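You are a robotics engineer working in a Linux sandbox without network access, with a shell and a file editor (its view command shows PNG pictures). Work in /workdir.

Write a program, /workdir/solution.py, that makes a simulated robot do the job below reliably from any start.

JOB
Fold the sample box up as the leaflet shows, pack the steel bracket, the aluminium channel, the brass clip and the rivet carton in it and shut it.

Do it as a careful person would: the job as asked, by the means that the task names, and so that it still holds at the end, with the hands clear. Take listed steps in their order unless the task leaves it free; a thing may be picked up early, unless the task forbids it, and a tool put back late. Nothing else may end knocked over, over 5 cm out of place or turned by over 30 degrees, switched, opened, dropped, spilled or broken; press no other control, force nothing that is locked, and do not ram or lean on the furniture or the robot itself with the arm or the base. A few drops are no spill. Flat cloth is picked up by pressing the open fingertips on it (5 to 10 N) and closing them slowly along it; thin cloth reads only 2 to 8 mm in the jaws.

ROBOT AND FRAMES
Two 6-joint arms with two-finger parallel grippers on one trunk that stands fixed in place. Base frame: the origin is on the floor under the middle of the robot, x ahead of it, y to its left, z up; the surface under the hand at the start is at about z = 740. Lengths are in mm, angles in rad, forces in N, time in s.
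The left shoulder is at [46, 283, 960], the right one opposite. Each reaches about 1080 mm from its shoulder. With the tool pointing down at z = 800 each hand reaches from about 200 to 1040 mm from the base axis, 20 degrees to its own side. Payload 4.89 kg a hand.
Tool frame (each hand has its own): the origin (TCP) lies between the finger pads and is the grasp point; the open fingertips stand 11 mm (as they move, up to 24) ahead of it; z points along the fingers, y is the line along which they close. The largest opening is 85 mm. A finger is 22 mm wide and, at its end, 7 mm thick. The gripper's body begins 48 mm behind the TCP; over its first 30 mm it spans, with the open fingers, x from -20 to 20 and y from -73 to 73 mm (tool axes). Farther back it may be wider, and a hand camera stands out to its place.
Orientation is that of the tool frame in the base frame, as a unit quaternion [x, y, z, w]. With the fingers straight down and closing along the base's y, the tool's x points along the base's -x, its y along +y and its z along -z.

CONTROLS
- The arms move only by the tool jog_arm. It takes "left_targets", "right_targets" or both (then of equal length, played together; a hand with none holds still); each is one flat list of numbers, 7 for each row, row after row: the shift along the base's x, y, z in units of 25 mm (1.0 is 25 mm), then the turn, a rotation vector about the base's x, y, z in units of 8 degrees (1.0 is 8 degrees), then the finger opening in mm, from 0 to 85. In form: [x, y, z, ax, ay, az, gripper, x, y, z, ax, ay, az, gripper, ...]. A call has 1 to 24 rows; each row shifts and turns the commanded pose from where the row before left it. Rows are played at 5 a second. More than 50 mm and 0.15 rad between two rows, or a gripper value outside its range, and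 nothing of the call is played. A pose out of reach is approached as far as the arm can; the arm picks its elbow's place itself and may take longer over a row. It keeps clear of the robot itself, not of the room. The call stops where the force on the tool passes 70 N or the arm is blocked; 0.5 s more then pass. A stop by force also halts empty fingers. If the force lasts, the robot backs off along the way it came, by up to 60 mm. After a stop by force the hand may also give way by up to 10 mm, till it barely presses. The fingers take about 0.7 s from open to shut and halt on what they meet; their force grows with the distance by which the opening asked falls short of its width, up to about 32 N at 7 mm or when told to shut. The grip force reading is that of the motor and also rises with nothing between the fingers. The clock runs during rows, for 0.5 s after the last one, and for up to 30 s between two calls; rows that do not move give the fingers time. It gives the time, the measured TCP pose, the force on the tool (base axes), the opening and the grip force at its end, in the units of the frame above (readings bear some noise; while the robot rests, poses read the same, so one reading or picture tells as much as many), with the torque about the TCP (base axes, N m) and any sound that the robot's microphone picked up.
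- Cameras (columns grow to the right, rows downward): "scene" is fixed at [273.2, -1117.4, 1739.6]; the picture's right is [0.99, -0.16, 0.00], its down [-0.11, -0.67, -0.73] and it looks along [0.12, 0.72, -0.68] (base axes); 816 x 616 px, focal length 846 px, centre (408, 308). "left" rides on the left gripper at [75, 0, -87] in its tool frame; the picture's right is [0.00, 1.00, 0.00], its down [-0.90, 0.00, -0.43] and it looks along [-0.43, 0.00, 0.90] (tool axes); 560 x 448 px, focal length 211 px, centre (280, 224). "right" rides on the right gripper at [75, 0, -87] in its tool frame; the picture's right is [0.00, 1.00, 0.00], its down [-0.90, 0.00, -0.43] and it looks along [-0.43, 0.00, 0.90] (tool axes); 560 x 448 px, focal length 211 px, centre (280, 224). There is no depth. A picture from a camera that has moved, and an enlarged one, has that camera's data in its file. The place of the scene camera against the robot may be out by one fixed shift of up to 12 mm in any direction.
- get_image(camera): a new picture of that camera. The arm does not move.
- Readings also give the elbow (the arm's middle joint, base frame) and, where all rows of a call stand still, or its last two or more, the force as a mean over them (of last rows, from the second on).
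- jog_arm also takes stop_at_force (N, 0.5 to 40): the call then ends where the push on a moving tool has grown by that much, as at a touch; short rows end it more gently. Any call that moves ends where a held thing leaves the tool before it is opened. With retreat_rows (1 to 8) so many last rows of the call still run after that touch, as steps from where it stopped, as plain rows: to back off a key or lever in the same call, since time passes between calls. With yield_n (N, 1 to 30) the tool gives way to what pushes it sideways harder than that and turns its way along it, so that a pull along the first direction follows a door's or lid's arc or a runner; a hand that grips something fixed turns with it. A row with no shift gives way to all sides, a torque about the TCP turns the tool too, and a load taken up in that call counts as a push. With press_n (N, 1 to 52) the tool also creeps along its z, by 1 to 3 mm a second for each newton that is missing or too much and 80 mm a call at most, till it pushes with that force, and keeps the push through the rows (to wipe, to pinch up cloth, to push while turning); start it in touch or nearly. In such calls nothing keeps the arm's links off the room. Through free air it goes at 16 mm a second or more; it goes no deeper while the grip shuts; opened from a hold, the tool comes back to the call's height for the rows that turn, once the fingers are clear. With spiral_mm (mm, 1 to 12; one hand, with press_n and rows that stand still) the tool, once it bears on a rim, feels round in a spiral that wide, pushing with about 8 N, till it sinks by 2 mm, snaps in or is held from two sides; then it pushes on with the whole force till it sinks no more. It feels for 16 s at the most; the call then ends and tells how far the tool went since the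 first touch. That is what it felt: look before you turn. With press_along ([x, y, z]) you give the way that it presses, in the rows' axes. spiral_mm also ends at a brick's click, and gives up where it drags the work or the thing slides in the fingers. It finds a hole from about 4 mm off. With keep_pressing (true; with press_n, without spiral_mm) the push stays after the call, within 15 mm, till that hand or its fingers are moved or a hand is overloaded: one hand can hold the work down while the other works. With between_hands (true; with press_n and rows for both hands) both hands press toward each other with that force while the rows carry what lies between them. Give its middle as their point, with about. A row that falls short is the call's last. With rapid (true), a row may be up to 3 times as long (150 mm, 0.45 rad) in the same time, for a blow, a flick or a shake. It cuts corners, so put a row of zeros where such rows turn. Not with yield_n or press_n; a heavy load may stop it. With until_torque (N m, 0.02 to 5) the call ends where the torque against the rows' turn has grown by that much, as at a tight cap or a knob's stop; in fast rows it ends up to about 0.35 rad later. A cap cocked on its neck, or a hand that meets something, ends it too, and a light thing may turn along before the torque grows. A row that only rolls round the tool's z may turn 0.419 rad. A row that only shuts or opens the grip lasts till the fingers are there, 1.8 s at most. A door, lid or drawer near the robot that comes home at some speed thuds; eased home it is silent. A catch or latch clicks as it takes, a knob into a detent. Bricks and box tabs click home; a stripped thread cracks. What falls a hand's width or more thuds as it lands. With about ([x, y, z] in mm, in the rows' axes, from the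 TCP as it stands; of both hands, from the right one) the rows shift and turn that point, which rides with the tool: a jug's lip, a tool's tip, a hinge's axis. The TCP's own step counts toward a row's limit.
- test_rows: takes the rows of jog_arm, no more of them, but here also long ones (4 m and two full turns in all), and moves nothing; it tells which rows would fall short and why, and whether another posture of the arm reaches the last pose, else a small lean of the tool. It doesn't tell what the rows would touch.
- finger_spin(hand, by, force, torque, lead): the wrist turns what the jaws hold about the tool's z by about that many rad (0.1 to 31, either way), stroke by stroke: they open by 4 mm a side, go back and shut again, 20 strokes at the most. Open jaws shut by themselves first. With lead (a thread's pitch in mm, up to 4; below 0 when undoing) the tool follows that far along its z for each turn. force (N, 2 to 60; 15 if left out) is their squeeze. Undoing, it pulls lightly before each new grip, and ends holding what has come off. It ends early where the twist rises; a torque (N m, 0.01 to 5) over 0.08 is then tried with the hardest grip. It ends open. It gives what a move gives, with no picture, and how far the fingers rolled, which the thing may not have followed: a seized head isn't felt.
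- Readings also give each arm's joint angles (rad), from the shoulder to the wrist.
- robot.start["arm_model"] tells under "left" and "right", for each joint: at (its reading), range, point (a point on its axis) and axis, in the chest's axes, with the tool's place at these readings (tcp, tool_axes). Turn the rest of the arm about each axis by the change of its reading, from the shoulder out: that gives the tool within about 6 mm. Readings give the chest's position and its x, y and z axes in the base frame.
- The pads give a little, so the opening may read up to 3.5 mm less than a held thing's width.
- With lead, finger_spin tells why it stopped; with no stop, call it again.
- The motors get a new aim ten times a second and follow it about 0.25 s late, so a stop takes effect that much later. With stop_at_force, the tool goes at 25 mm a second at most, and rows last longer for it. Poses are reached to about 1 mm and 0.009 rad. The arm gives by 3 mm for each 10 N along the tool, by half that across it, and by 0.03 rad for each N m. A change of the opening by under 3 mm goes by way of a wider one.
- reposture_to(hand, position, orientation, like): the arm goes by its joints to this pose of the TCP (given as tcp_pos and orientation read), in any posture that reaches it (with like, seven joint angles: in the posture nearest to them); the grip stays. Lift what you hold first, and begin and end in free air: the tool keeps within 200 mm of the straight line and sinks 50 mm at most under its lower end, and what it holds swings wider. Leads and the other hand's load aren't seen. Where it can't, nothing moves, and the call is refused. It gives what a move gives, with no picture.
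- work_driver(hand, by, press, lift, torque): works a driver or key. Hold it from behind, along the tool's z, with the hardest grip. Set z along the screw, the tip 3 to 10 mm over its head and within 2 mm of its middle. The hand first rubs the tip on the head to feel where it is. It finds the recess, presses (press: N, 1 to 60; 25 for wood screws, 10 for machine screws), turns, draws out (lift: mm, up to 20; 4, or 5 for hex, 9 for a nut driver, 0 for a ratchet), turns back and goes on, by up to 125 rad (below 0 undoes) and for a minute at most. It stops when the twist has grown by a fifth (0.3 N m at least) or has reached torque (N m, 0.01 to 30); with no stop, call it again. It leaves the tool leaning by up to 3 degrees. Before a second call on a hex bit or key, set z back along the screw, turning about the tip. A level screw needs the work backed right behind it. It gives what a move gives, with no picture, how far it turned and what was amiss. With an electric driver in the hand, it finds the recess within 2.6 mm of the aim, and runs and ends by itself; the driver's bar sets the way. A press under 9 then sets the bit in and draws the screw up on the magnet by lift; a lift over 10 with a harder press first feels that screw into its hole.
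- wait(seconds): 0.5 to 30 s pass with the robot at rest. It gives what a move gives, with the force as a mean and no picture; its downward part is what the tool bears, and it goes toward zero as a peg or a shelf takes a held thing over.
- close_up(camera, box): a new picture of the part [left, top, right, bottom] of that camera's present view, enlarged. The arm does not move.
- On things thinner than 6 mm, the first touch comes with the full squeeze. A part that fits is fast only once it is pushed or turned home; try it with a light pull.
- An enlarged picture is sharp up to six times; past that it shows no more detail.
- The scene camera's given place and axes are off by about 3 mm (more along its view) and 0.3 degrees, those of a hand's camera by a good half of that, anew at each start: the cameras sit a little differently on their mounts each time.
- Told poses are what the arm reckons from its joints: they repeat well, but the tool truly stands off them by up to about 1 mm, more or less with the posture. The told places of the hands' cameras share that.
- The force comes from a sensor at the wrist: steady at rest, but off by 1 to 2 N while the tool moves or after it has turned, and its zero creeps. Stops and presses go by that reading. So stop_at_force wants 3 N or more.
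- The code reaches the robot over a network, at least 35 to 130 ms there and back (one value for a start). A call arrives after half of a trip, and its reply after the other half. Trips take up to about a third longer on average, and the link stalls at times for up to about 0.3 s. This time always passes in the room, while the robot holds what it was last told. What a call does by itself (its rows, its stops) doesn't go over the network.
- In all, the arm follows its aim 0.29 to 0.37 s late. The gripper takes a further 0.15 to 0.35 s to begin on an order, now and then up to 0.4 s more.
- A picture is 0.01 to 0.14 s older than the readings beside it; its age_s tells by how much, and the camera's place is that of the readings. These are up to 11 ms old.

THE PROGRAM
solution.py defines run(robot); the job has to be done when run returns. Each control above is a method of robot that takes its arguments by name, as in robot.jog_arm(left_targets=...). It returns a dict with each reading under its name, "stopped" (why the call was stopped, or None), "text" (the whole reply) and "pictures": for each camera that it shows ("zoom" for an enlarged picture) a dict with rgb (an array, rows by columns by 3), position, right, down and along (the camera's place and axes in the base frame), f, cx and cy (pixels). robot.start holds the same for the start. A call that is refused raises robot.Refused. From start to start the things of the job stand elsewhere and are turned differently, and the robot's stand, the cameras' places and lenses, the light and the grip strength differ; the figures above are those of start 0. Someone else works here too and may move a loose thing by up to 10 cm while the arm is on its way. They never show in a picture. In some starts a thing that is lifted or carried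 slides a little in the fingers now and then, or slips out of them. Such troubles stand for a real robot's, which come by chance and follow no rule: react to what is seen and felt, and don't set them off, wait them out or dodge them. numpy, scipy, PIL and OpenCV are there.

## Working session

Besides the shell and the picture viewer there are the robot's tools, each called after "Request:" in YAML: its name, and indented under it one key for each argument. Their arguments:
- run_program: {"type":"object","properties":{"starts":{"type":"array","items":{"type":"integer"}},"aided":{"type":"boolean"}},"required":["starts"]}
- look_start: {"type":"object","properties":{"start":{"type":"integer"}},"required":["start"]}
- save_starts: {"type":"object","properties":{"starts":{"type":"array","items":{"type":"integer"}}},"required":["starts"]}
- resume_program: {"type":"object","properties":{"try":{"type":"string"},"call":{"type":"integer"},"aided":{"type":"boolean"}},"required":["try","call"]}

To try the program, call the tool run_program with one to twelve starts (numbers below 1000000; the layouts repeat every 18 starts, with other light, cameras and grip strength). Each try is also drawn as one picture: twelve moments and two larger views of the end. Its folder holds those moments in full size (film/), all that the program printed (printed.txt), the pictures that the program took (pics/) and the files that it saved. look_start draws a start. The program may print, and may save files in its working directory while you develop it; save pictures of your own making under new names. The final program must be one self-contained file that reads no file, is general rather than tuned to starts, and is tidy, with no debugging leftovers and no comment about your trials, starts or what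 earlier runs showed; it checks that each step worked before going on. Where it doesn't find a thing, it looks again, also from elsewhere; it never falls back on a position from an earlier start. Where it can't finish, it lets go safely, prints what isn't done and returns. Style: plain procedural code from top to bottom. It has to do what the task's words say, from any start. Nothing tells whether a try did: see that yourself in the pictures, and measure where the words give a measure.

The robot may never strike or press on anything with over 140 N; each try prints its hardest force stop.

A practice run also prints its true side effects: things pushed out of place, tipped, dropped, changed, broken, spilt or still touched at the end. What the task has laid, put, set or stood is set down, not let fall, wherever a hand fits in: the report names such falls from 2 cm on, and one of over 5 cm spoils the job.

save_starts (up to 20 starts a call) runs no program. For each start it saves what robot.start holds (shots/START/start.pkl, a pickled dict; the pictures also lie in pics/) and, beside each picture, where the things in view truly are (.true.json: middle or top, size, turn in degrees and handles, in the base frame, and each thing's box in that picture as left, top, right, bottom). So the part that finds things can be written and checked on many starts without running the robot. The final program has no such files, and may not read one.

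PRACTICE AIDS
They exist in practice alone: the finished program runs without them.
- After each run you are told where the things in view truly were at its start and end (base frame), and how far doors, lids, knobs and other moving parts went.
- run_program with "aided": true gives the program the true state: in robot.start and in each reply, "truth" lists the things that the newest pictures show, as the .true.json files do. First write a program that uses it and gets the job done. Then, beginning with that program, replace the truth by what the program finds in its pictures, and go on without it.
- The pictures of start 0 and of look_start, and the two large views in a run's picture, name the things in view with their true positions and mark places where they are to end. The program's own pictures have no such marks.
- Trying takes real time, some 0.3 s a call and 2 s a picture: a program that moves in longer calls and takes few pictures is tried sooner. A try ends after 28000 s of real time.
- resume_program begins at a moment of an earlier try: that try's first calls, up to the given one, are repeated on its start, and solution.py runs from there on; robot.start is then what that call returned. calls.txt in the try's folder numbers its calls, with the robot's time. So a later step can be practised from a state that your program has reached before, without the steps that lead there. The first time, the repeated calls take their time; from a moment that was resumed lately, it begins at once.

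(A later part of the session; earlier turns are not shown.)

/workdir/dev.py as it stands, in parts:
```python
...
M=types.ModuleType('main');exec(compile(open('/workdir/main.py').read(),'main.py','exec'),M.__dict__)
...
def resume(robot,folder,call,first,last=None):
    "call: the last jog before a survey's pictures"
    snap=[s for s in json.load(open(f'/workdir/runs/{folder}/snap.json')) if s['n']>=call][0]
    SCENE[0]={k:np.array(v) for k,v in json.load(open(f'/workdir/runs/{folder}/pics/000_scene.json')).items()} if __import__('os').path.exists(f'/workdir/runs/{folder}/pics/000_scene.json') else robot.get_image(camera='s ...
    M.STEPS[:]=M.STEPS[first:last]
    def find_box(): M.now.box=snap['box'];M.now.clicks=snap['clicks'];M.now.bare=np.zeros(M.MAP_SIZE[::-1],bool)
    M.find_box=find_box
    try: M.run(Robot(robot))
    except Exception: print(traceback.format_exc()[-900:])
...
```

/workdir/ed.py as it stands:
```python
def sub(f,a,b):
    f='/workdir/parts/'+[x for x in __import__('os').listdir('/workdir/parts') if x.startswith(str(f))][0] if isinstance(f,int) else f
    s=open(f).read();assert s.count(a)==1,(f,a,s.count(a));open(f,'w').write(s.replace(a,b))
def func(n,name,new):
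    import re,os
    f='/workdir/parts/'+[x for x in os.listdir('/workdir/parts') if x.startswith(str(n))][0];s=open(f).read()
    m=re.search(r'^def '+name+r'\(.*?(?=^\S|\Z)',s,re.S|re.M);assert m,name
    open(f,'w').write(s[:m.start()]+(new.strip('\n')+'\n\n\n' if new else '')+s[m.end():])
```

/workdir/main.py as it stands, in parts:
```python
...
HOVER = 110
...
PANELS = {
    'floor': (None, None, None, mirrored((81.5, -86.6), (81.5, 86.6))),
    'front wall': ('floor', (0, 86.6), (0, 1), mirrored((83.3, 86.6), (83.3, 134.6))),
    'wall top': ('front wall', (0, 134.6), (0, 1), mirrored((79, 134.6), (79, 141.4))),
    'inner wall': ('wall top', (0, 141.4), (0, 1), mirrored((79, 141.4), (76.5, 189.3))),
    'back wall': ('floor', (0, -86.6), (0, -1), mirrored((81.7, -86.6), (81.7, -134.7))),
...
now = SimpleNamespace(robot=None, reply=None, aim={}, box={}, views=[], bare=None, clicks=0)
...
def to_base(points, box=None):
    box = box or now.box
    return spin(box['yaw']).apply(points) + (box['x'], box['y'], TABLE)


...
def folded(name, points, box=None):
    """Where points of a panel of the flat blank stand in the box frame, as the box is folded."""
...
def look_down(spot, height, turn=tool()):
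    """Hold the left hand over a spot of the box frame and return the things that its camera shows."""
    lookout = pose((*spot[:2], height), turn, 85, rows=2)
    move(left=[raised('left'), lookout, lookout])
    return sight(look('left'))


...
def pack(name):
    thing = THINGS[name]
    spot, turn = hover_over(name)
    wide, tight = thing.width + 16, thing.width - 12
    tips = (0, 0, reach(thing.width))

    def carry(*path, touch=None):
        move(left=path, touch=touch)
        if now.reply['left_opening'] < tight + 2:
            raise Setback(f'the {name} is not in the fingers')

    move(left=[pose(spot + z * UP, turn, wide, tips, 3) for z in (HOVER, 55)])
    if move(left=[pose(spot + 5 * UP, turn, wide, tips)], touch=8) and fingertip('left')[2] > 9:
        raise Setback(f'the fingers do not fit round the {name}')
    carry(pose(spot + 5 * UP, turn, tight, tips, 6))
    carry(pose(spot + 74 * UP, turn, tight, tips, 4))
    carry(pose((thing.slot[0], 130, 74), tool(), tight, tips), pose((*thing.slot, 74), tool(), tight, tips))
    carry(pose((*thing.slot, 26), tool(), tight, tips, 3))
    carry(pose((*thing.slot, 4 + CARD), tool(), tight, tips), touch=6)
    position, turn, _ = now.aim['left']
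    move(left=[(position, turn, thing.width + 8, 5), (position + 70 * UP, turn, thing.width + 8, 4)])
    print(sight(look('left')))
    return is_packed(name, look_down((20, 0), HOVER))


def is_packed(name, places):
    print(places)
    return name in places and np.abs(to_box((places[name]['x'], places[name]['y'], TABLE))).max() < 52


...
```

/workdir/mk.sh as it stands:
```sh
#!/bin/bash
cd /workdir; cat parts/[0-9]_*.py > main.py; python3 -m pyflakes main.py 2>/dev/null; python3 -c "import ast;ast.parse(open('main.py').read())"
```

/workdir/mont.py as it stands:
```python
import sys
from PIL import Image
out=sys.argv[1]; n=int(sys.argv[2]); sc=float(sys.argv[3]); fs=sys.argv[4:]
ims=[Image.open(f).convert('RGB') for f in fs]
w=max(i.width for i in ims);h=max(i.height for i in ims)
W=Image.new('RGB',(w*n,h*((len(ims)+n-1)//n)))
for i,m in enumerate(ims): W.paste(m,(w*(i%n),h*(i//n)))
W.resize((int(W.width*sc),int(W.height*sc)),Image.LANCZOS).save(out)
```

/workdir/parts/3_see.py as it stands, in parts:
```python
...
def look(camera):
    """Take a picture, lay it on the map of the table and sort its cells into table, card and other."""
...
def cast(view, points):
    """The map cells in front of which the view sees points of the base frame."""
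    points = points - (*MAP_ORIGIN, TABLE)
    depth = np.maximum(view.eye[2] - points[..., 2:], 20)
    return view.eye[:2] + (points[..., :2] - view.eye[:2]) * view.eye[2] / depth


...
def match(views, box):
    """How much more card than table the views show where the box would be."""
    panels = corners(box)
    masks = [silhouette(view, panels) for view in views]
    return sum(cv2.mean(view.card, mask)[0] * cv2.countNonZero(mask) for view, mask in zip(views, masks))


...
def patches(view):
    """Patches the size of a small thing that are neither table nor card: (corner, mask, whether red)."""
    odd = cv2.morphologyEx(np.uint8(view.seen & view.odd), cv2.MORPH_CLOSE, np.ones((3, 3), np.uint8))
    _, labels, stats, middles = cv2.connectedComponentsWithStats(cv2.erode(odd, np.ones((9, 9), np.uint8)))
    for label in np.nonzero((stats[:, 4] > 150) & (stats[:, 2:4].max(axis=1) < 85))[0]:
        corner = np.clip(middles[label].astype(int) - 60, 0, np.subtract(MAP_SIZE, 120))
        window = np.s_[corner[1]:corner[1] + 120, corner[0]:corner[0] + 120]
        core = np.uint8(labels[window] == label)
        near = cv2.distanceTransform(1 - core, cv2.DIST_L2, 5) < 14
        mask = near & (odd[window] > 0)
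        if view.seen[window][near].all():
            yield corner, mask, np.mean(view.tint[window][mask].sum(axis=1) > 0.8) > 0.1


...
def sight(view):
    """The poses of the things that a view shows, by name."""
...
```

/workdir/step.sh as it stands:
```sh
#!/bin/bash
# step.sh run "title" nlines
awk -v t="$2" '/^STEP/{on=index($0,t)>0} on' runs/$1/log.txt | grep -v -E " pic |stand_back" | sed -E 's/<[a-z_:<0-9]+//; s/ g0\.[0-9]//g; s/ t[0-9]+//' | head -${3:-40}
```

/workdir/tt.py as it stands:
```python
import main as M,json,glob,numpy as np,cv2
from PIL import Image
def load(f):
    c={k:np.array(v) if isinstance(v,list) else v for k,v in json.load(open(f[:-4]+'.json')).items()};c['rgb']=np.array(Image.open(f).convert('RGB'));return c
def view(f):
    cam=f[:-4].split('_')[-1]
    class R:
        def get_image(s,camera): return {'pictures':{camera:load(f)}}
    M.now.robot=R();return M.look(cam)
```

Request:
resume_program:
  try: "040_start3"
  call: 241
  aided: true

```text
start 3: the program ran to its end; ended at 552 s after 72 calls; force stops 0; side effects: none; picture: runs/042_start3/film.png
truly, at the start (base frame, mm): sample box middle [493.0, -188.0, 741.0], turned 157.0 degrees; steel bracket middle [405.0, 54.0, 749.0], turned -130.0 degrees; sample box inside top [492.0, -189.0, 743.0], turned 157.0 degrees; aluminium channel middle [357.0, 146.0, 749.0], turned 73.0 degrees; brass clip middle [326.0, 68.0, 749.0], turned -175.0 degrees; rivet carton middle [597.0, 30.0, 749.0], turned 66.0 degrees; box leaflet middle [815.0, -306.0, 873.0], turned -92.0 degrees; sample box left side middle [590.0, -230.0, 741.0], turned to 0.0 degrees (shut 90.0, open 0.0); sample box left back ear middle [546.0, -331.0, 741.0], turned to 0.0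 degrees (shut 90.0, open 0.0); sample box left front ear middle [634.0, -127.0, 741.0], turned to -0.0 degrees (shut 90.0, open 0.0); sample box back wall middle [449.0, -289.0, 741.0], turned to -0.0 degrees (shut 90.0, open 0.0); sample box front wall middle [537.0, -86.0, 741.0], turned to -0.0 degrees (shut 90.0, open 0.0); sample box left lid wing middle [493.0, -427.0, 741.0], turned to 0.0 degrees (shut 90.0, open 0.0); sample box wall top middle [548.0, -61.0, 741.0], turned to -0.0 degrees (shut 90.0, open 0.0); sample box inner wall middle [559.0, -36.0, 741.0], turned to 0.0 degrees (shut 90.0, open 0.0); sample box lid middle [407.0, -386.0, 741.0], turned to 0.0 degrees (shut 90.0, open 0.0)
truly, at the end (base frame, mm): sample box middle [476.0, -160.0, 741.0], turned 177.0 degrees; steel bracket middle [515.0, -192.0, 752.0], turned -92.0 degrees; sample box inside top [476.0, -161.0, 743.0], turned 177.0 degrees; aluminium channel middle [446.0, -194.0, 752.0], turned 87.0 degrees; brass clip middle [517.0, -124.0, 752.0], turned -93.0 degrees; rivet carton middle [597.0, 30.0, 749.0], turned 66.0 degrees; sample box wall top middle [480.0, -76.0, 789.0], turned to 94.1 degrees (shut 90.0, open 0.0); sample box left side middle [557.0, -163.0, 766.0], turned to 90.2 degrees (shut 90.0, open 0.0); sample box left back ear middle [527.0, -243.0, 765.0], turned to 95.1 degrees (shut 90.0, open 0.0); sample box inner wall middle [480.0, -80.0, 765.0], turned to 85.0 degrees (shut 90.0, open 0.0); sample box front wall middle [480.0, -73.0, 766.0], turned to 89.4 degrees (shut 90.0, open 0.0); sample box right side middle [395.0, -156.0, 766.0], turned to 91.6 degrees (shut 90.0, open 0.0); sample box right back ear middle [418.0, -238.0, 765.0], turned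 to 94.7 degrees (shut 90.0, open 0.0); sample box right front ear middle [428.0, -74.0, 765.0], turned to 89.6 degrees (shut 90.0, open 0.0); sample box back wall middle [471.0, -270.0, 747.0], turned to 13.4 degrees (shut 90.0, open 0.0); sample box lid flap middle [462.0, -456.0, 814.0], turned to 56.4 degrees (shut 90.0, open 0.0)
truly, parts that move: sample box left side turns from 90 (shut) to 0 (open) degrees: 0 at the start, 0 to 90.6 on the way, 90.2 at the end; sample box left back ear turns from 90 (shut) to 0 (open) degrees: 0 at the start, -36.9 to 169.1 on the way, 95.1 at the end; sample box left front ear turns from 90 (shut) to 0 (open) degrees: -0 at the start, -0 to 95.1 on the way, 89.6 at the end; sample box back wall turns from 90 (shut) to 0 (open) degrees: -0 at the start, -0.1 to 77.9 on the way, 13.4 at the end; sample box front wall turns from 90 (shut) to 0 (open) degrees: -0 at the start, -0 to 90.7 on the way, 89.4 at the end; sample box left lid wing turns from 90 (shut) to 0 (open) degrees: 0 at the start, 0 to 168.4 on the way, 94.4 at the end; sample box wall top turns from 90 (shut) to 0 (open) degrees: -0 at the start, -0 to 97.7 on the way, 94.1 at the end; sample box inner wall turns from 90 (shut) to 0 (open) degrees: 0 at the start, 0 to 107 on the way, 85 at the end
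{'rivet carton': {'x': np.float64(594.5771586208709), 'y': np.float64(25.886819249785532), 'yaw': 67.53751373291016}}
{'steel bracket': {'x': np.float64(515.0351896958584), 'y': np.float64(-195.7188708217407), 'yaw': 177.66268920898438}}
{}
{'steel bracket': {'x': np.float64(515.0513523081149), 'y': np.float64(-195.86620833469212), 'yaw': 176.49646759033203}, 'aluminium channel': {'x': np.float64(444.9610620663915), 'y': np.float64(-197.40938851807522), 'yaw': 176.8201675415039}}
{'aluminium channel': {'x': np.float64(444.93465766177815), 'y': np.float64(-198.30688063506108), 'yaw': 176.8201675415039}}
{'steel bracket': {'x': np.float64(514.5971354662887), 'y': np.float64(-195.224331615417), 'yaw': 177.27368927001953}, 'aluminium channel': {'x': np.float64(444.81316902967), 'y': np.float64(-196.88602391684927), 'yaw': 177.79740142822266}}
Could not pack the brass clip yet.
{'aluminium channel': {'x': np.float64(444.8606675194779), 'y': np.float64(-197.2763511478774), 'yaw': 178.89744567871094}}
{'aluminium channel': {'x': np.float64(444.91342088652823), 'y': np.float64(-195.758816974919), 'yaw': 176.98721313476562}, 'steel bracket': {'x': np.float64(514.8487345377604), 'y': np.float64(-194.1637811428163), 'yaw': 178.69805145263672}}
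Could not pack the brass clip yet.
Stopped: could not pack the brass clip. Not done: pack the brass clip, pack the rivet carton, shut the box
```

```bash
cd /workdir && ./step.sh 042_start3 "steel" 16;  grep -E "^STEP|pic left" runs/042_start3/log.txt | tr '\n' ';' | cut -c1-1500; ls runs/042_start3/pics/*left.png | tr '\n' ' '; python3 - <<'E'
from tt import *
fs=sorted(glob.glob('runs/042_start3/pics/*_left.png'))
f=fs[-1];v=view(f);w=np.s_[950-160-130:950-160+130,476-100-130:476-100+130]
a=cv2.resize(load(f)['rgb'][70:330,150:410],None,fx=2,fy=2,interpolation=cv2.INTER_CUBIC)
b=np.dstack([v.odd[w]*255,(v.card[w]+1)*127,v.seen[w]*128]).astype(np.uint8).transpose(1,0,2)
Image.fromarray(np.hstack([a,cv2.resize(b,None,fx=2,fy=2)])).save('pics/a.png')
E
```

```text
STEP 3 pack the steel bracket
4 look_down:728 l(-60.5,219.5,259.9) e(-0.5,-0.5,-0.1) F(-3.5,0.7,-2.8) g84.8
   T  back wall=14; near back ear=95;
6 look_down:728 l(-85.1,216.4,109.8) e(0.0,-0.4,-0.2) F(-5.6,1.7,-3.8) g84.8
   T  near side=92;
8 pack:763 l(-86.9,217.7,54.2) e(-0.5,-0.9,0.2) F(-5.2,1.5,-3.6) g43.7
9 pack:764 l(-86.3,217.8,4.7) e(0.1,-0.7,0.7) F(-0.7,0.1,0.2) g43.7
10 carry:759 l(-86.1,217.9,4.7) e(0.3,-0.6,0.7) F(-0.5,0.3,0.2) g29.9
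11 carry:759 l(-86.6,218.3,73.6) e(-0.2,-0.2,0.6) F(0.3,0.1,-1.4) g29.9
12 carry:759 l(38.3,-28.0,73.3) e(0.1,0.1,0.3) F(2.1,-0.8,0.3) g29.9
13 carry:759 l(37.4,-28.7,24.5) e(-0.7,-0.6,-0.5) F(1.8,-0.7,0.3) g29.9
14 carry:759 l(37.6,-29.0,7.4) e(-0.5,-0.9,1.4) F(0.2,0.2,0.3) g29.9
15 pack:772 l(37.5,-29.0,76.6) e(-0.1,-0.0,-0.8) F(-0.1,0.4,0.0) g36.4
SAY {'rivet carton': {'x': np.float64(594.5771586208709), 'y': np.float64(25.886819249785532), 'yaw': 67.53751373291016}}
17 look_down:728 l(20.5,0.5,110.0) e(0.6,0.5,0.0) F(-0.2,-0.1,0.1) g85.3
SAY {'steel bracket': {'x': np.float64(515.0351896958584), 'y': np.float64(-195.7188708217407), 'yaw': 177.66268920898438}}
2 pic left survey:379;STEP 3 pack the steel bracket;5 pic left look_down:729<hover_over:741<pack:754;7 pic left look_down:729<hover_over:746<pack:754;16 pic left pack:773;18 pic left look_down:729<pack:774;STEP 18 pack the aluminium channel;20 pic left look_down:729<hover_over:741<pack:754;22 pic left look_down:729<hover_over:746<pack:754;31 pic left pack:773;33 pic left look_down:729<pack:774;STEP 33 pack the brass clip;35 pic left look_down:729<hover_over:741<pack:754;37 pic left look_down:729<hover_over:746<pack:754;39 pic left look_down:729<hover_over:741<pack:754;41 pic left look_down:729<hover_over:746<pack:754;50 pic left pack:773;52 pic left look_down:729<pack:774;54 pic left look_down:729<hover_over:741<pack:754;56 pic left look_down:729<hover_over:746<pack:754;58 pic left look_down:729<hover_over:741<pack:754;60 pic left look_down:729<hover_over:746<pack:754;69 pic left pack:773;71 pic left look_down:729<pack:774;
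runs/042_start3/pics/287_left.png runs/042_start3/pics/290_left.png runs/042_start3/pics/292_left.png runs/042_start3/pics/302_left.png runs/042_start3/pics/304_left.png runs/042_start3/pics/306_left.png runs/042_start3/pics/308_left.png runs/042_start3/pics/318_left.png runs/042_start3/pics/320_left.png runs/042_start3/pics/322_left.png runs/042_start3/pics/324_left.png runs/042_start3/pics/326_left.png runs/042_start3/pics/328_left.png runs/042_start3/pics/338_left.png runs/042_start3/pics/340_left.png runs/042_start3/pics/342_left.png runs/042_start3/pics/344_left.png runs/042_start3/pics/346_left.png runs/042_start3/pics/348_left.png runs/042_start3/pics/358_left.png runs/042_start3/pics/360_left.png 
```

View /workdir/pics/a.png

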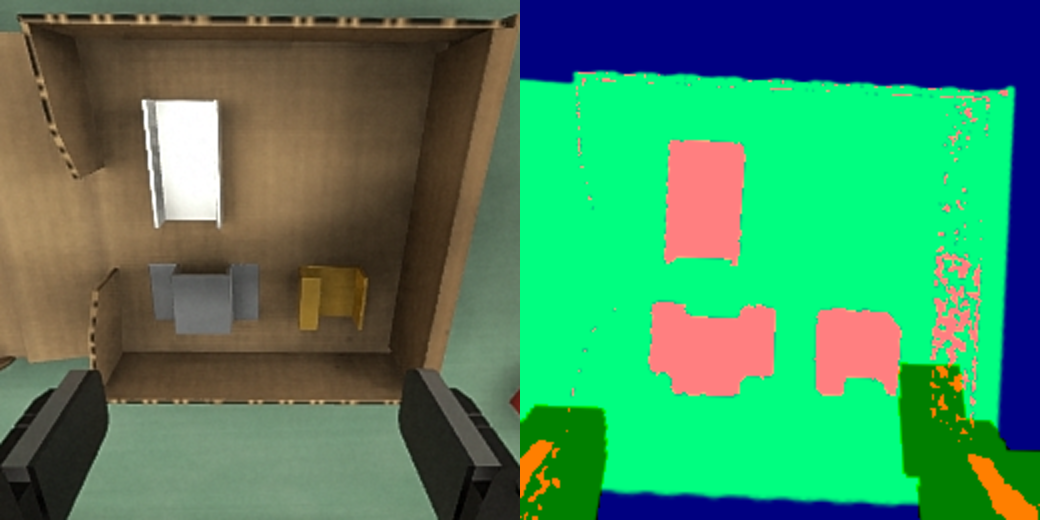

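```bash
cd /workdir && python3 - <<'E'
from ed import *
sub(6,"    print(sight(look('left')))\n","")
sub(6,"    print(places)\n","")
sub(6,"look_down((20, 0), HOVER)","look_down((40, 0), HOVER + 15)")
sub(3,"view.seen[window][near].all()","view.seen[window][near].mean() > 0.92")
sub('dev.py',"    snap=[s for s in json.load(open(f'/workdir/runs/{folder}/snap.json')) if s['n']>=call][0]","    S=json.load(open(f'/workdir/runs/{folder}/snap.json'));snap=([s for s in S if s['n']>=call]+S[-1:])[0]")
E
./mk.sh; tail -3 runs/042_start3/calls.txt; cat > solution.py <<'E'
import sys; sys.path.insert(0,'/workdir')
from dev import *
M.ATTEMPTS=1
def run(robot): resume(robot,'042_start3',123,14)
E
```

```text
311 550.1 s get_image
312 552.0 s jog_arm
313 552.1 s get_image
```

Request:
resume_program:
  try: "042_start3"
  call: 312
  aided: true

```text
start 3: the program ran to its end; ended at 572 s after 14 calls; force stops 0; side effects: none; picture: runs/043_start3/film.png
truly, at the start (base frame, mm): sample box middle [493.0, -188.0, 741.0], turned 157.0 degrees; steel bracket middle [405.0, 54.0, 749.0], turned -130.0 degrees; sample box inside top [492.0, -189.0, 743.0], turned 157.0 degrees; aluminium channel middle [357.0, 146.0, 749.0], turned 73.0 degrees; brass clip middle [326.0, 68.0, 749.0], turned -175.0 degrees; rivet carton middle [597.0, 30.0, 749.0], turned 66.0 degrees; box leaflet middle [815.0, -306.0, 873.0], turned -92.0 degrees; sample box left side middle [590.0, -230.0, 741.0], turned to 0.0 degrees (shut 90.0, open 0.0); sample box left back ear middle [546.0, -331.0, 741.0], turned to 0.0 degrees (shut 90.0, open 0.0); sample box left front ear middle [634.0, -127.0, 741.0], turned to -0.0 degrees (shut 90.0, open 0.0); sample box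 back wall middle [449.0, -289.0, 741.0], turned to -0.0 degrees (shut 90.0, open 0.0); sample box front wall middle [537.0, -86.0, 741.0], turned to -0.0 degrees (shut 90.0, open 0.0); sample box left lid wing middle [493.0, -427.0, 741.0], turned to 0.0 degrees (shut 90.0, open 0.0); sample box wall top middle [548.0, -61.0, 741.0], turned to -0.0 degrees (shut 90.0, open 0.0); sample box inner wall middle [559.0, -36.0, 741.0], turned to 0.0 degrees (shut 90.0, open 0.0); sample box lid middle [407.0, -386.0, 741.0], turned to 0.0 degrees (shut 90.0, open 0.0)
truly, at the end (base frame, mm): sample box middle [476.0, -160.0, 741.0], turned 177.0 degrees; steel bracket middle [515.0, -192.0, 752.0], turned -92.0 degrees; sample box inside top [476.0, -161.0, 743.0], turned 177.0 degrees; aluminium channel middle [446.0, -194.0, 752.0], turned 87.0 degrees; brass clip middle [517.0, -124.0, 752.0], turned -93.0 degrees; rivet carton middle [561.0, 98.0, 749.0], turned 69.0 degrees; sample box lid flap middle [462.0, -456.0, 814.0], turned to 56.4 degrees (shut 90.0, open 0.0); sample box left lid wing middle [542.0, -373.0, 793.0], turned to 94.4 degrees (shut 90.0, open 0.0); sample box wall top middle [480.0, -76.0, 789.0], turned to 94.1 degrees (shut 90.0, open 0.0); sample box lid middle [466.0, -371.0, 774.0], turned to 2.0 degrees (shut 90.0, open 0.0); sample box right lid wing middle [392.0, -366.0, 793.0], turned to 97.0 degrees (shut 90.0, open 0.0); sample box front wall middle [480.0, -73.0, 766.0], turned to 89.4 degrees (shut 90.0, open 0.0); sample box inner wall middle [480.0, -80.0, 765.0], turned to 85.0 degrees (shut 90.0, open 0.0); sample box right front ear middle [428.0, -74.0, 765.0], turned to 89.6 degrees (shut 90.0, open 0.0); sample box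 left side middle [557.0, -163.0, 766.0], turned to 90.2 degrees (shut 90.0, open 0.0); sample box left back ear middle [527.0, -243.0, 765.0], turned to 95.1 degrees (shut 90.0, open 0.0)
truly, parts that move: sample box left side turns from 90 (shut) to 0 (open) degrees: 0 at the start, 0 to 90.2 on the way, 90.2 at the end; sample box left back ear turns from 90 (shut) to 0 (open) degrees: 0 at the start, 0 to 95.1 on the way, 95.1 at the end; sample box left front ear turns from 90 (shut) to 0 (open) degrees: -0 at the start, -0 to -0 on the way, -0 at the end; sample box back wall turns from 90 (shut) to 0 (open) degrees: -0 at the start, -0 to 13.5 on the way, 13.4 at the end; sample box front wall turns from 90 (shut) to 0 (open) degrees: -0 at the start, -0 to 89.4 on the way, 89.4 at the end; sample box left lid wing turns from 90 (shut) to 0 (open) degrees: 0 at the start, 0 to 94.4 on the way, 94.4 at the end; sample box wall top turns from 90 (shut) to 0 (open) degrees: -0 at the start, -0 to 94.1 on the way, 94.1 at the end; sample box inner wall turns from 90 (shut) to 0 (open) degrees: 0 at the start, 0 to 85 on the way, 85 at the end
Setback while trying to pack the rivet carton: the rivet carton is not in the fingers
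Stopped: could not pack the rivet carton. Not done: pack the rivet carton, shut the box
```

```bash
cd /workdir && cut -c1-200 runs/043_start3/log.txt; tail -15 runs/043_start3/calls.txt; ls runs/043_start3/film; python3 mont.py pics/a.png 3 0.6 $(ls runs/043_start3/pics/*left.png | tail -3)
```

```text
1 t555 stand_back:362<survey:378 l(39.9,119.9,226.2) e(-0.1,0.0,0.2) F(-0.2,-0.2,-0.4) g85.3 r(39.8,-229.7,226.6) e(-0.1,0.3,0.6) F(0.2,0.0,0.0) g84.8
2 pic left survey:379
   T  flap=56; far wing=94; wall top=94; lid=2; near wing=97; front wall=89; inner wall=85; far side=90; far back ear=95; back wall=13;
3 pic right survey:379
   T  near front ear=90;
SURVEY 3 box(478,-162,-2.2) err(1.6,-1.7,0.8) tilt0 far wing:101/94 wall top:90/94 inner wall:90/85 near front ear:95/90
STEP 3 pack the rivet carton
4 t558 look_down:728<hover_over:741<pack:754 l(-59.9,220.3,260.6) e(0.1,0.4,0.6) F(-0.7,0.2,-0.1) g85.3
5 pic left look_down:729<hover_over:741<pack:754
   T  near back ear=95;
6 t561 look_down:728<hover_over:746<pack:754 l(112.1,194.4,110.0) e(0.7,-0.1,0.0) F(2.4,-0.5,2.2) g85.3
7 pic left look_down:729<hover_over:746<pack:754
8 t563 pack:763 l(112.7,194.2,52.8) e(0.4,-0.3,-0.5) F(2.3,-0.1,2.0) g52.5
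9 t566 pack:764 l(112.7,194.5,3.4) e(0.4,0.0,0.1) F(0.4,0.0,-0.4) g52.5
10 t568 carry:759<pack:766 l(112.8,194.5,3.4) e(0.5,0.0,0.1) F(0.2,-0.4,0.0) g24.4
SAY Setback while trying to pack the rivet carton: the rivet carton is not in the fingers
11 t572 stand_back:362<survey:378 l(40.3,119.5,226.1) e(0.3,-0.4,0.1) F(-2.0,0.1,-2.7) g85.3 r(40.5,-229.5,226.0) e(0.6,0.5,0.0) F(-0.1,-0.2,-0.6) g84.8
12 pic left survey:379
13 pic right survey:379
SURVEY 13 box(478,-162,-2.4) err(2.1,-1.7,0.6) tilt0 far wing:101/94 wall top:90/94 inner wall:90/85 near front ear:95/90
SAY Stopped: could not pack the rivet carton. Not done: pack the rivet carton, shut the box
312 552.0 s jog_arm
313 552.1 s get_image
314 554.6 s jog_arm
315 554.7 s get_image
316 555.0 s get_image
317 557.5 s jog_arm
318 557.6 s get_image
319 561.0 s jog_arm
320 561.1 s get_image
321 563.1 s jog_arm
322 565.8 s jog_arm
323 568.2 s jog_arm
324 571.6 s jog_arm
325 571.7 s get_image
326 571.9 s get_image
00_428s.png
01_453s.png
02_453s.png
03_479s.png
04_479s.png
05_506s.png
06_506s.png
07_533s.png
08_533s.png
09_552s.png
10_552s.png
11_572s.png
```

View /workdir/pics/a.png

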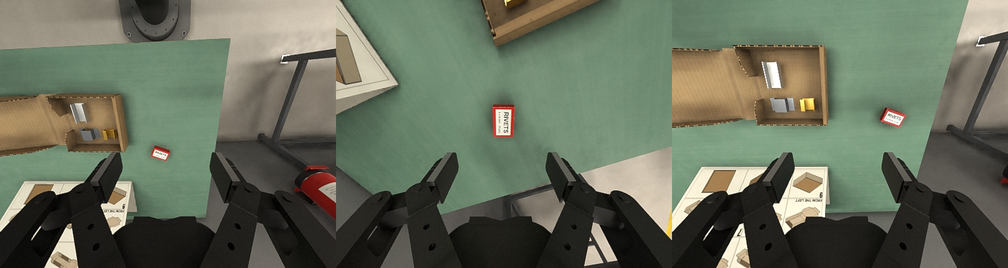

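```bash
cd /workdir && cat > solution.py <<'E'
import sys; sys.path.insert(0,'/workdir')
from dev import *
M.ATTEMPTS=1
def run(robot): resume(robot,'043_start3',123,14)
E
```

```text
(no output)
```

Request:
resume_program:
  try: "043_start3"
  call: 324
  aided: true

```text
start 3: the program ran to its end; ended at 641 s after 51 calls; force stops 0; side effects: none; picture: runs/044_start3/film.png
truly, at the start (base frame, mm): sample box middle [493.0, -188.0, 741.0], turned 157.0 degrees; steel bracket middle [405.0, 54.0, 749.0], turned -130.0 degrees; sample box inside top [492.0, -189.0, 743.0], turned 157.0 degrees; aluminium channel middle [357.0, 146.0, 749.0], turned 73.0 degrees; brass clip middle [326.0, 68.0, 749.0], turned -175.0 degrees; rivet carton middle [597.0, 30.0, 749.0], turned 66.0 degrees; box leaflet middle [815.0, -306.0, 873.0], turned -92.0 degrees; sample box left side middle [590.0, -230.0, 741.0], turned to 0.0 degrees (shut 90.0, open 0.0); sample box left back ear middle [546.0, -331.0, 741.0], turned to 0.0 degrees (shut 90.0, open 0.0); sample box left front ear middle [634.0, -127.0, 741.0], turned to -0.0 degrees (shut 90.0, open 0.0); sample box back wall middle [449.0, -289.0, 741.0], turned to -0.0 degrees (shut 90.0, open 0.0); sample box front wall middle [537.0, -86.0, 741.0], turned to -0.0 degrees (shut 90.0, open 0.0); sample box left lid wing middle [493.0, -427.0, 741.0], turned to 0.0 degrees (shut 90.0, open 0.0); sample box wall top middle [548.0, -61.0, 741.0], turned to -0.0 degrees (shut 90.0, open 0.0); sample box inner wall middle [559.0, -36.0, 741.0], turned to 0.0 degrees (shut 90.0, open 0.0); sample box lid middle [407.0, -386.0, 741.0], turned to 0.0 degrees (shut 90.0, open 0.0)
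truly, at the end (base frame, mm): sample box middle [476.0, -158.0, 741.0], turned 177.0 degrees; sample box inside top [475.0, -159.0, 743.0], turned 177.0 degrees; sample box wall top middle [479.0, -74.0, 789.0], turned to 94.0 degrees (shut 90.0, open 0.0); sample box front wall middle [480.0, -71.0, 766.0], turned to 89.4 degrees (shut 90.0, open 0.0); sample box inner wall middle [479.0, -78.0, 765.0], turned to 85.1 degrees (shut 90.0, open 0.0); sample box lid flap middle [479.0, -83.0, 764.0], turned to 85.0 degrees (shut 90.0, open 0.0); sample box lid middle [475.0, -165.0, 786.0], turned to 94.6 degrees (shut 90.0, open 0.0); sample box left lid wing middle [551.0, -166.0, 768.0], turned to 94.0 degrees (shut 90.0, open 0.0); sample box left side middle [557.0, -161.0, 766.0], turned to 90.2 degrees (shut 90.0, open 0.0); sample box back wall middle [471.0, -245.0, 766.0], turned to 87.5 degrees (shut 90.0, open 0.0); sample box right lid wing middle [400.0, -159.0, 768.0], turned to 96.4 degrees (shut 90.0, open 0.0); sample box right side middle [395.0, -154.0, 766.0], turned to 91.6 degrees (shut 90.0, open 0.0); sample box right back ear middle [418.0, -238.0, 765.0], turned to 89.5 degrees (shut 90.0, open 0.0); box leaflet middle [815.0, -306.0, 873.0], turned -92.0 degrees
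truly, parts that move: sample box left side turns from 90 (shut) to 0 (open) degrees: 0 at the start, 0 to 90.2 on the way, 90.2 at the end; sample box left back ear turns from 90 (shut) to 0 (open) degrees: 0 at the start, 0 to 95.1 on the way, 89.4 at the end; sample box left front ear turns from 90 (shut) to 0 (open) degrees: -0 at the start, -0 to -0 on the way, -0 at the end; sample box back wall turns from 90 (shut) to 0 (open) degrees: -0 at the start, -0 to 90.7 on the way, 87.5 at the end; sample box front wall turns from 90 (shut) to 0 (open) degrees: -0 at the start, -0 to 89.5 on the way, 89.4 at the end; sample box left lid wing turns from 90 (shut) to 0 (open) degrees: 0 at the start, 0 to 94.4 on the way, 94 at the end; sample box wall top turns from 90 (shut) to 0 (open) degrees: -0 at the start, -0 to 94.1 on the way, 94 at the end; sample box inner wall turns from 90 (shut) to 0 (open) degrees: 0 at the start, 0 to 85.1 on the way, 85.1 at the end
The box is folded, packed and shut.
```

```bash
cd /workdir && ./step.sh 044_start3 "shut" 50; python3 mont.py pics/a.png 4 0.42 $(ls runs/044_start3/pics/*zoom.png | tail -11) $(ls runs/044_start3/pics/*left.png | tail -1)
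```

```text
STEP 17 shut the box
18 shut:800 r(-0.1,-351.0,121.8) e(-0.2,0.6,0.3) F(-0.1,0.2,-1.2)
21 hold_side_wall:684 l(-81.9,20.2,52.1) e(-0.5,0.4,10.9) F(-2.4,1.7,26.2)
22 shut:803 r(-0.2,-276.1,10.5) e(-0.3,-0.2,0.1) F(-0.2,-0.2,-1.0)
24 shut:805 r(0.2,-251.9,92.7) e(0.1,-0.1,-0.2) F(-0.2,-0.1,-1.9)
25 shut:806 r(0.2,-104.5,73.6) e(0.2,-0.6,0.4) F(0.2,-1.5,-0.2) g55.6
   T  lid=13; back wall=81;
27 shut:808 r(0.4,-70.5,65.0) e(0.3,-1.0,1.0) F(0.3,-2.8,-0.4) g55.6
   T  back wall=91; lid=33;
29 shut:810 r(0.9,-170.0,43.8) e(0.9,0.8,-0.1) F(-0.1,0.3,-1.5) g55.6
30 shut:811 l(-0.4,90.9,32.4) e(-0.3,0.3,-0.2) F(0.5,1.4,-0.1)
   T  lid=12; back wall=43;
32 shut:813 r(1.2,-69.8,64.2) e(1.1,-0.4,0.2) F(0.4,-2.4,-0.3) g55.6
33 shut:814 r(1.3,-60.4,46.8) e(1.4,0.2,0.8) F(-0.5,-0.7,1.6) g55.9
   T  back wall=91; lid=73;
35 shut:816 l(-0.1,71.7,65.1) e(-0.1,0.5,-0.7) F(0.5,5.0,0.2)
   T  flap=111; back wall=86; lid=77; far back ear=91; near back ear=92;
37 shut:818 l(-0.2,73.7,55.5) e(-0.2,1.4,-0.3) F(0.3,4.5,-0.2) r(1.4,-60.7,44.8) e(1.3,-0.6,1.9) F(-0.2,-4.3,3.2) g55.9
   ! stopped in row 3 (right hand): the held thing left the tool; the commanded pose is now the measured one
38 shut:818 l(-0.4,72.8,54.9) e(-0.4,0.5,-0.8) F(1.0,6.3,-1.6) r(1.1,-60.5,44.4) e(1.0,-0.4,1.5) F(2.3,-4.2,6.4) g56.7
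   T  flap=120; lid=81; far back ear=89; near back ear=90;
40 shut:820 l(0.3,97.3,98.1) e(0.3,-0.9,0.3) F(0.6,0.0,-1.0)
   ! stopped in row 3 (right hand): the held thing left the tool; the commanded pose is now the measured one
41 shut:820 l(0.3,97.3,97.9) e(0.3,-0.9,0.1) F(0.3,0.0,-0.5) r(-0.1,-59.7,42.5) e(-0.1,0.6,-0.3) F(-0.3,-0.6,0.3) g55.1
   T  back wall=87; lid=83; flap=92;
43 shut:822 r(0.2,-59.9,35.2) e(0.1,-0.1,0.8) F(0.6,0.1,1.3) g55.6
   T  lid=92; flap=87;
45 shut:824 l(-0.4,57.7,47.5) e(-0.4,-0.6,-0.3) F(1.0,0.0,0.7)
   T  flap=85; lid=95;
SURVEY 49 box(478,-160,-2.2) err(1.6,-1.7,0.8) tilt0 flap:90/85 far wing:90/94 wall top:90/94 lid:90/95 near wing:90/97 inner wall:90/85 near front ear:95/90 far back ear:95/89 near back ear:95/90
SAY The box is folded, packed and shut.
```

View /workdir/pics/a.png

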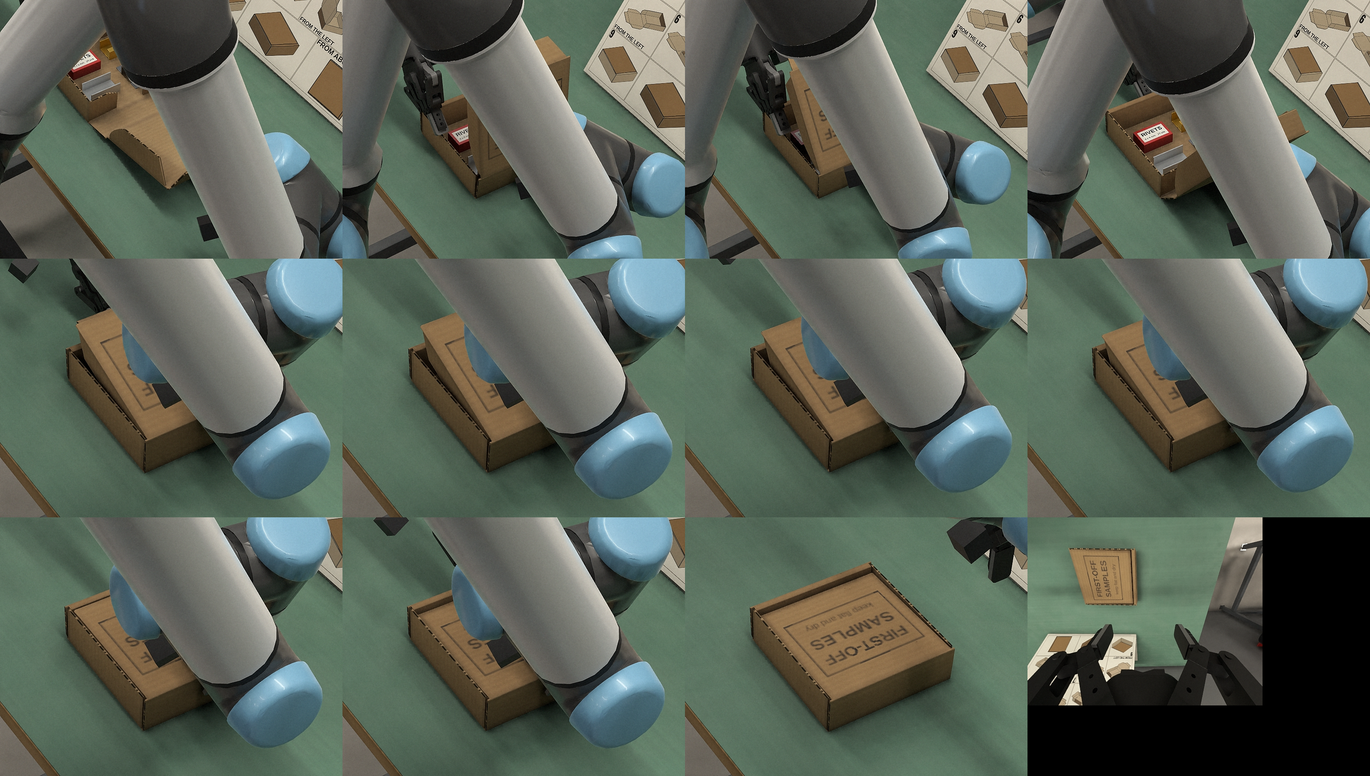

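```bash
cd /workdir && cat >> tt.py <<'E'
def surveys(run):
    import re
    L=[l for l in open(f'runs/{run}/log.txt') if re.match(r'\d+ pic',l)];fs=[f for f in sorted(glob.glob(f'runs/{run}/pics/*.png'),key=lambda f:int(f.split('/')[-1].split('_')[0])) if '/000_' not in f][-len(L):]
    P={int(l.split()[0]):f for l,f in zip(L,fs)}
    for s in json.load(open(f'runs/{run}/snap.json')): yield s,[P[s['n']-1],P[s['n']]]
E
cat > tt3.py <<'E'
from tt import *
def ear_angle(view,name):
    _,hinge,out,_=M.PANELS[name]
    rough=cv2.morphologyEx(view.light,cv2.MORPH_BLACKHAT,np.ones((7,7),np.uint8));rough=cv2.dilate(rough,np.ones((5,5),np.uint8))
    edge=[(np.copysign(128,hinge[0]),hinge[1]+d*out[1],1.5) for d in range(16,42,2)]
    A=np.arange(-50,146,5);sc=[]
    for a in A:
        c=np.round(M.cast(view,M.to_base(M.folded(name,edge,{**M.now.box,name:a})))).astype(int)
        sc.append(np.mean(np.sqrt(rough[c[:,1],c[:,0]])))
    sc=np.array(sc);b=A[np.argmax(sc)]
    return b,round(sc.max(),2),round(sc[abs(A-b)>25].max(),2)
for run in ('037_start3','037_start17','040_start3'):
    for s,fs in surveys(run):
        M.now.box=s['box']
        if s['box']['near side']<60 or s['box']['back wall']>5: continue
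        V=[view(f) for f in fs]
        print(run,s['n'],' | '.join(f"{k[:6]} {s['A'].get(k,0):.0f}: %d %.2f %.2f"%ear_angle(V['back' in k],k) for k in M.PANELS if k.endswith(' ear')))
E
python3 tt3.py
```

```text
037_start3 76 far fr -37: -35 0.35 0.30 | far ba -37: 0 0.22 0.20 | near f -40: 85 0.68 0.61 | near b 0: -40 0.54 0.35
037_start3 87 far fr -37: 90 0.39 0.37 | far ba -37: 5 0.24 0.20 | near f -40: -45 0.66 0.65 | near b 0: -40 0.61 0.35
037_start3 98 far fr -37: 90 0.40 0.37 | far ba -37: 15 0.24 0.19 | near f -40: 85 0.70 0.63 | near b 0: -40 0.58 0.39
037_start3 109 far fr 95: 100 0.49 0.23 | far ba -37: 35 0.23 0.21 | near f -40: -40 0.66 0.63 | near b -40: -35 0.54 0.36
037_start3 120 far fr 95: 100 0.48 0.24 | far ba -37: 0 0.22 0.22 | near f 95: 95 0.60 0.31 | near b -40: -40 0.56 0.31
037_start3 145 far fr 95: 100 0.52 0.26 | far ba -37: 25 0.24 0.20 | near f 95: 95 0.62 0.31 | near b -40: -40 0.58 0.31
037_start17 48 far fr -38: 85 0.32 0.28 | far ba -38: 30 0.24 0.23 | near f -39: -40 0.63 0.60 | near b 0: -35 0.61 0.35
037_start17 59 far fr 94: 90 0.43 0.20 | far ba -38: 40 0.24 0.22 | near f -39: -40 0.64 0.59 | near b -39: -35 0.65 0.36
037_start17 70 far fr 94: 90 0.43 0.21 | far ba -38: 35 0.25 0.22 | near f 93: 90 0.58 0.26 | near b -39: -35 0.62 0.35
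037_start17 95 far fr 94: 95 0.45 0.23 | far ba -38: -30 0.22 0.21 | near f 93: 90 0.59 0.19 | near b -39: -35 0.60 0.37
040_start3 3 far fr 95: 100 0.50 0.22 | far ba -37: 35 0.22 0.21 | near f 95: 95 0.58 0.31 | near b 0: -40 0.60 0.36
040_start3 31 far fr 90: 105 0.29 0.29 | far ba -37: 0 0.23 0.22 | near f 90: 70 0.26 0.23 | near b -40: -35 0.56 0.30
040_start3 42 far fr 90: 70 0.28 0.24 | far ba 96: 95 0.42 0.25 | near f 90: 70 0.26 0.21 | near b -40: -40 0.54 0.35
040_start3 53 far fr 90: 70 0.29 0.25 | far ba 96: 95 0.40 0.29 | near f 90: 70 0.27 0.22 | near b -40: 95 0.44 0.27
```

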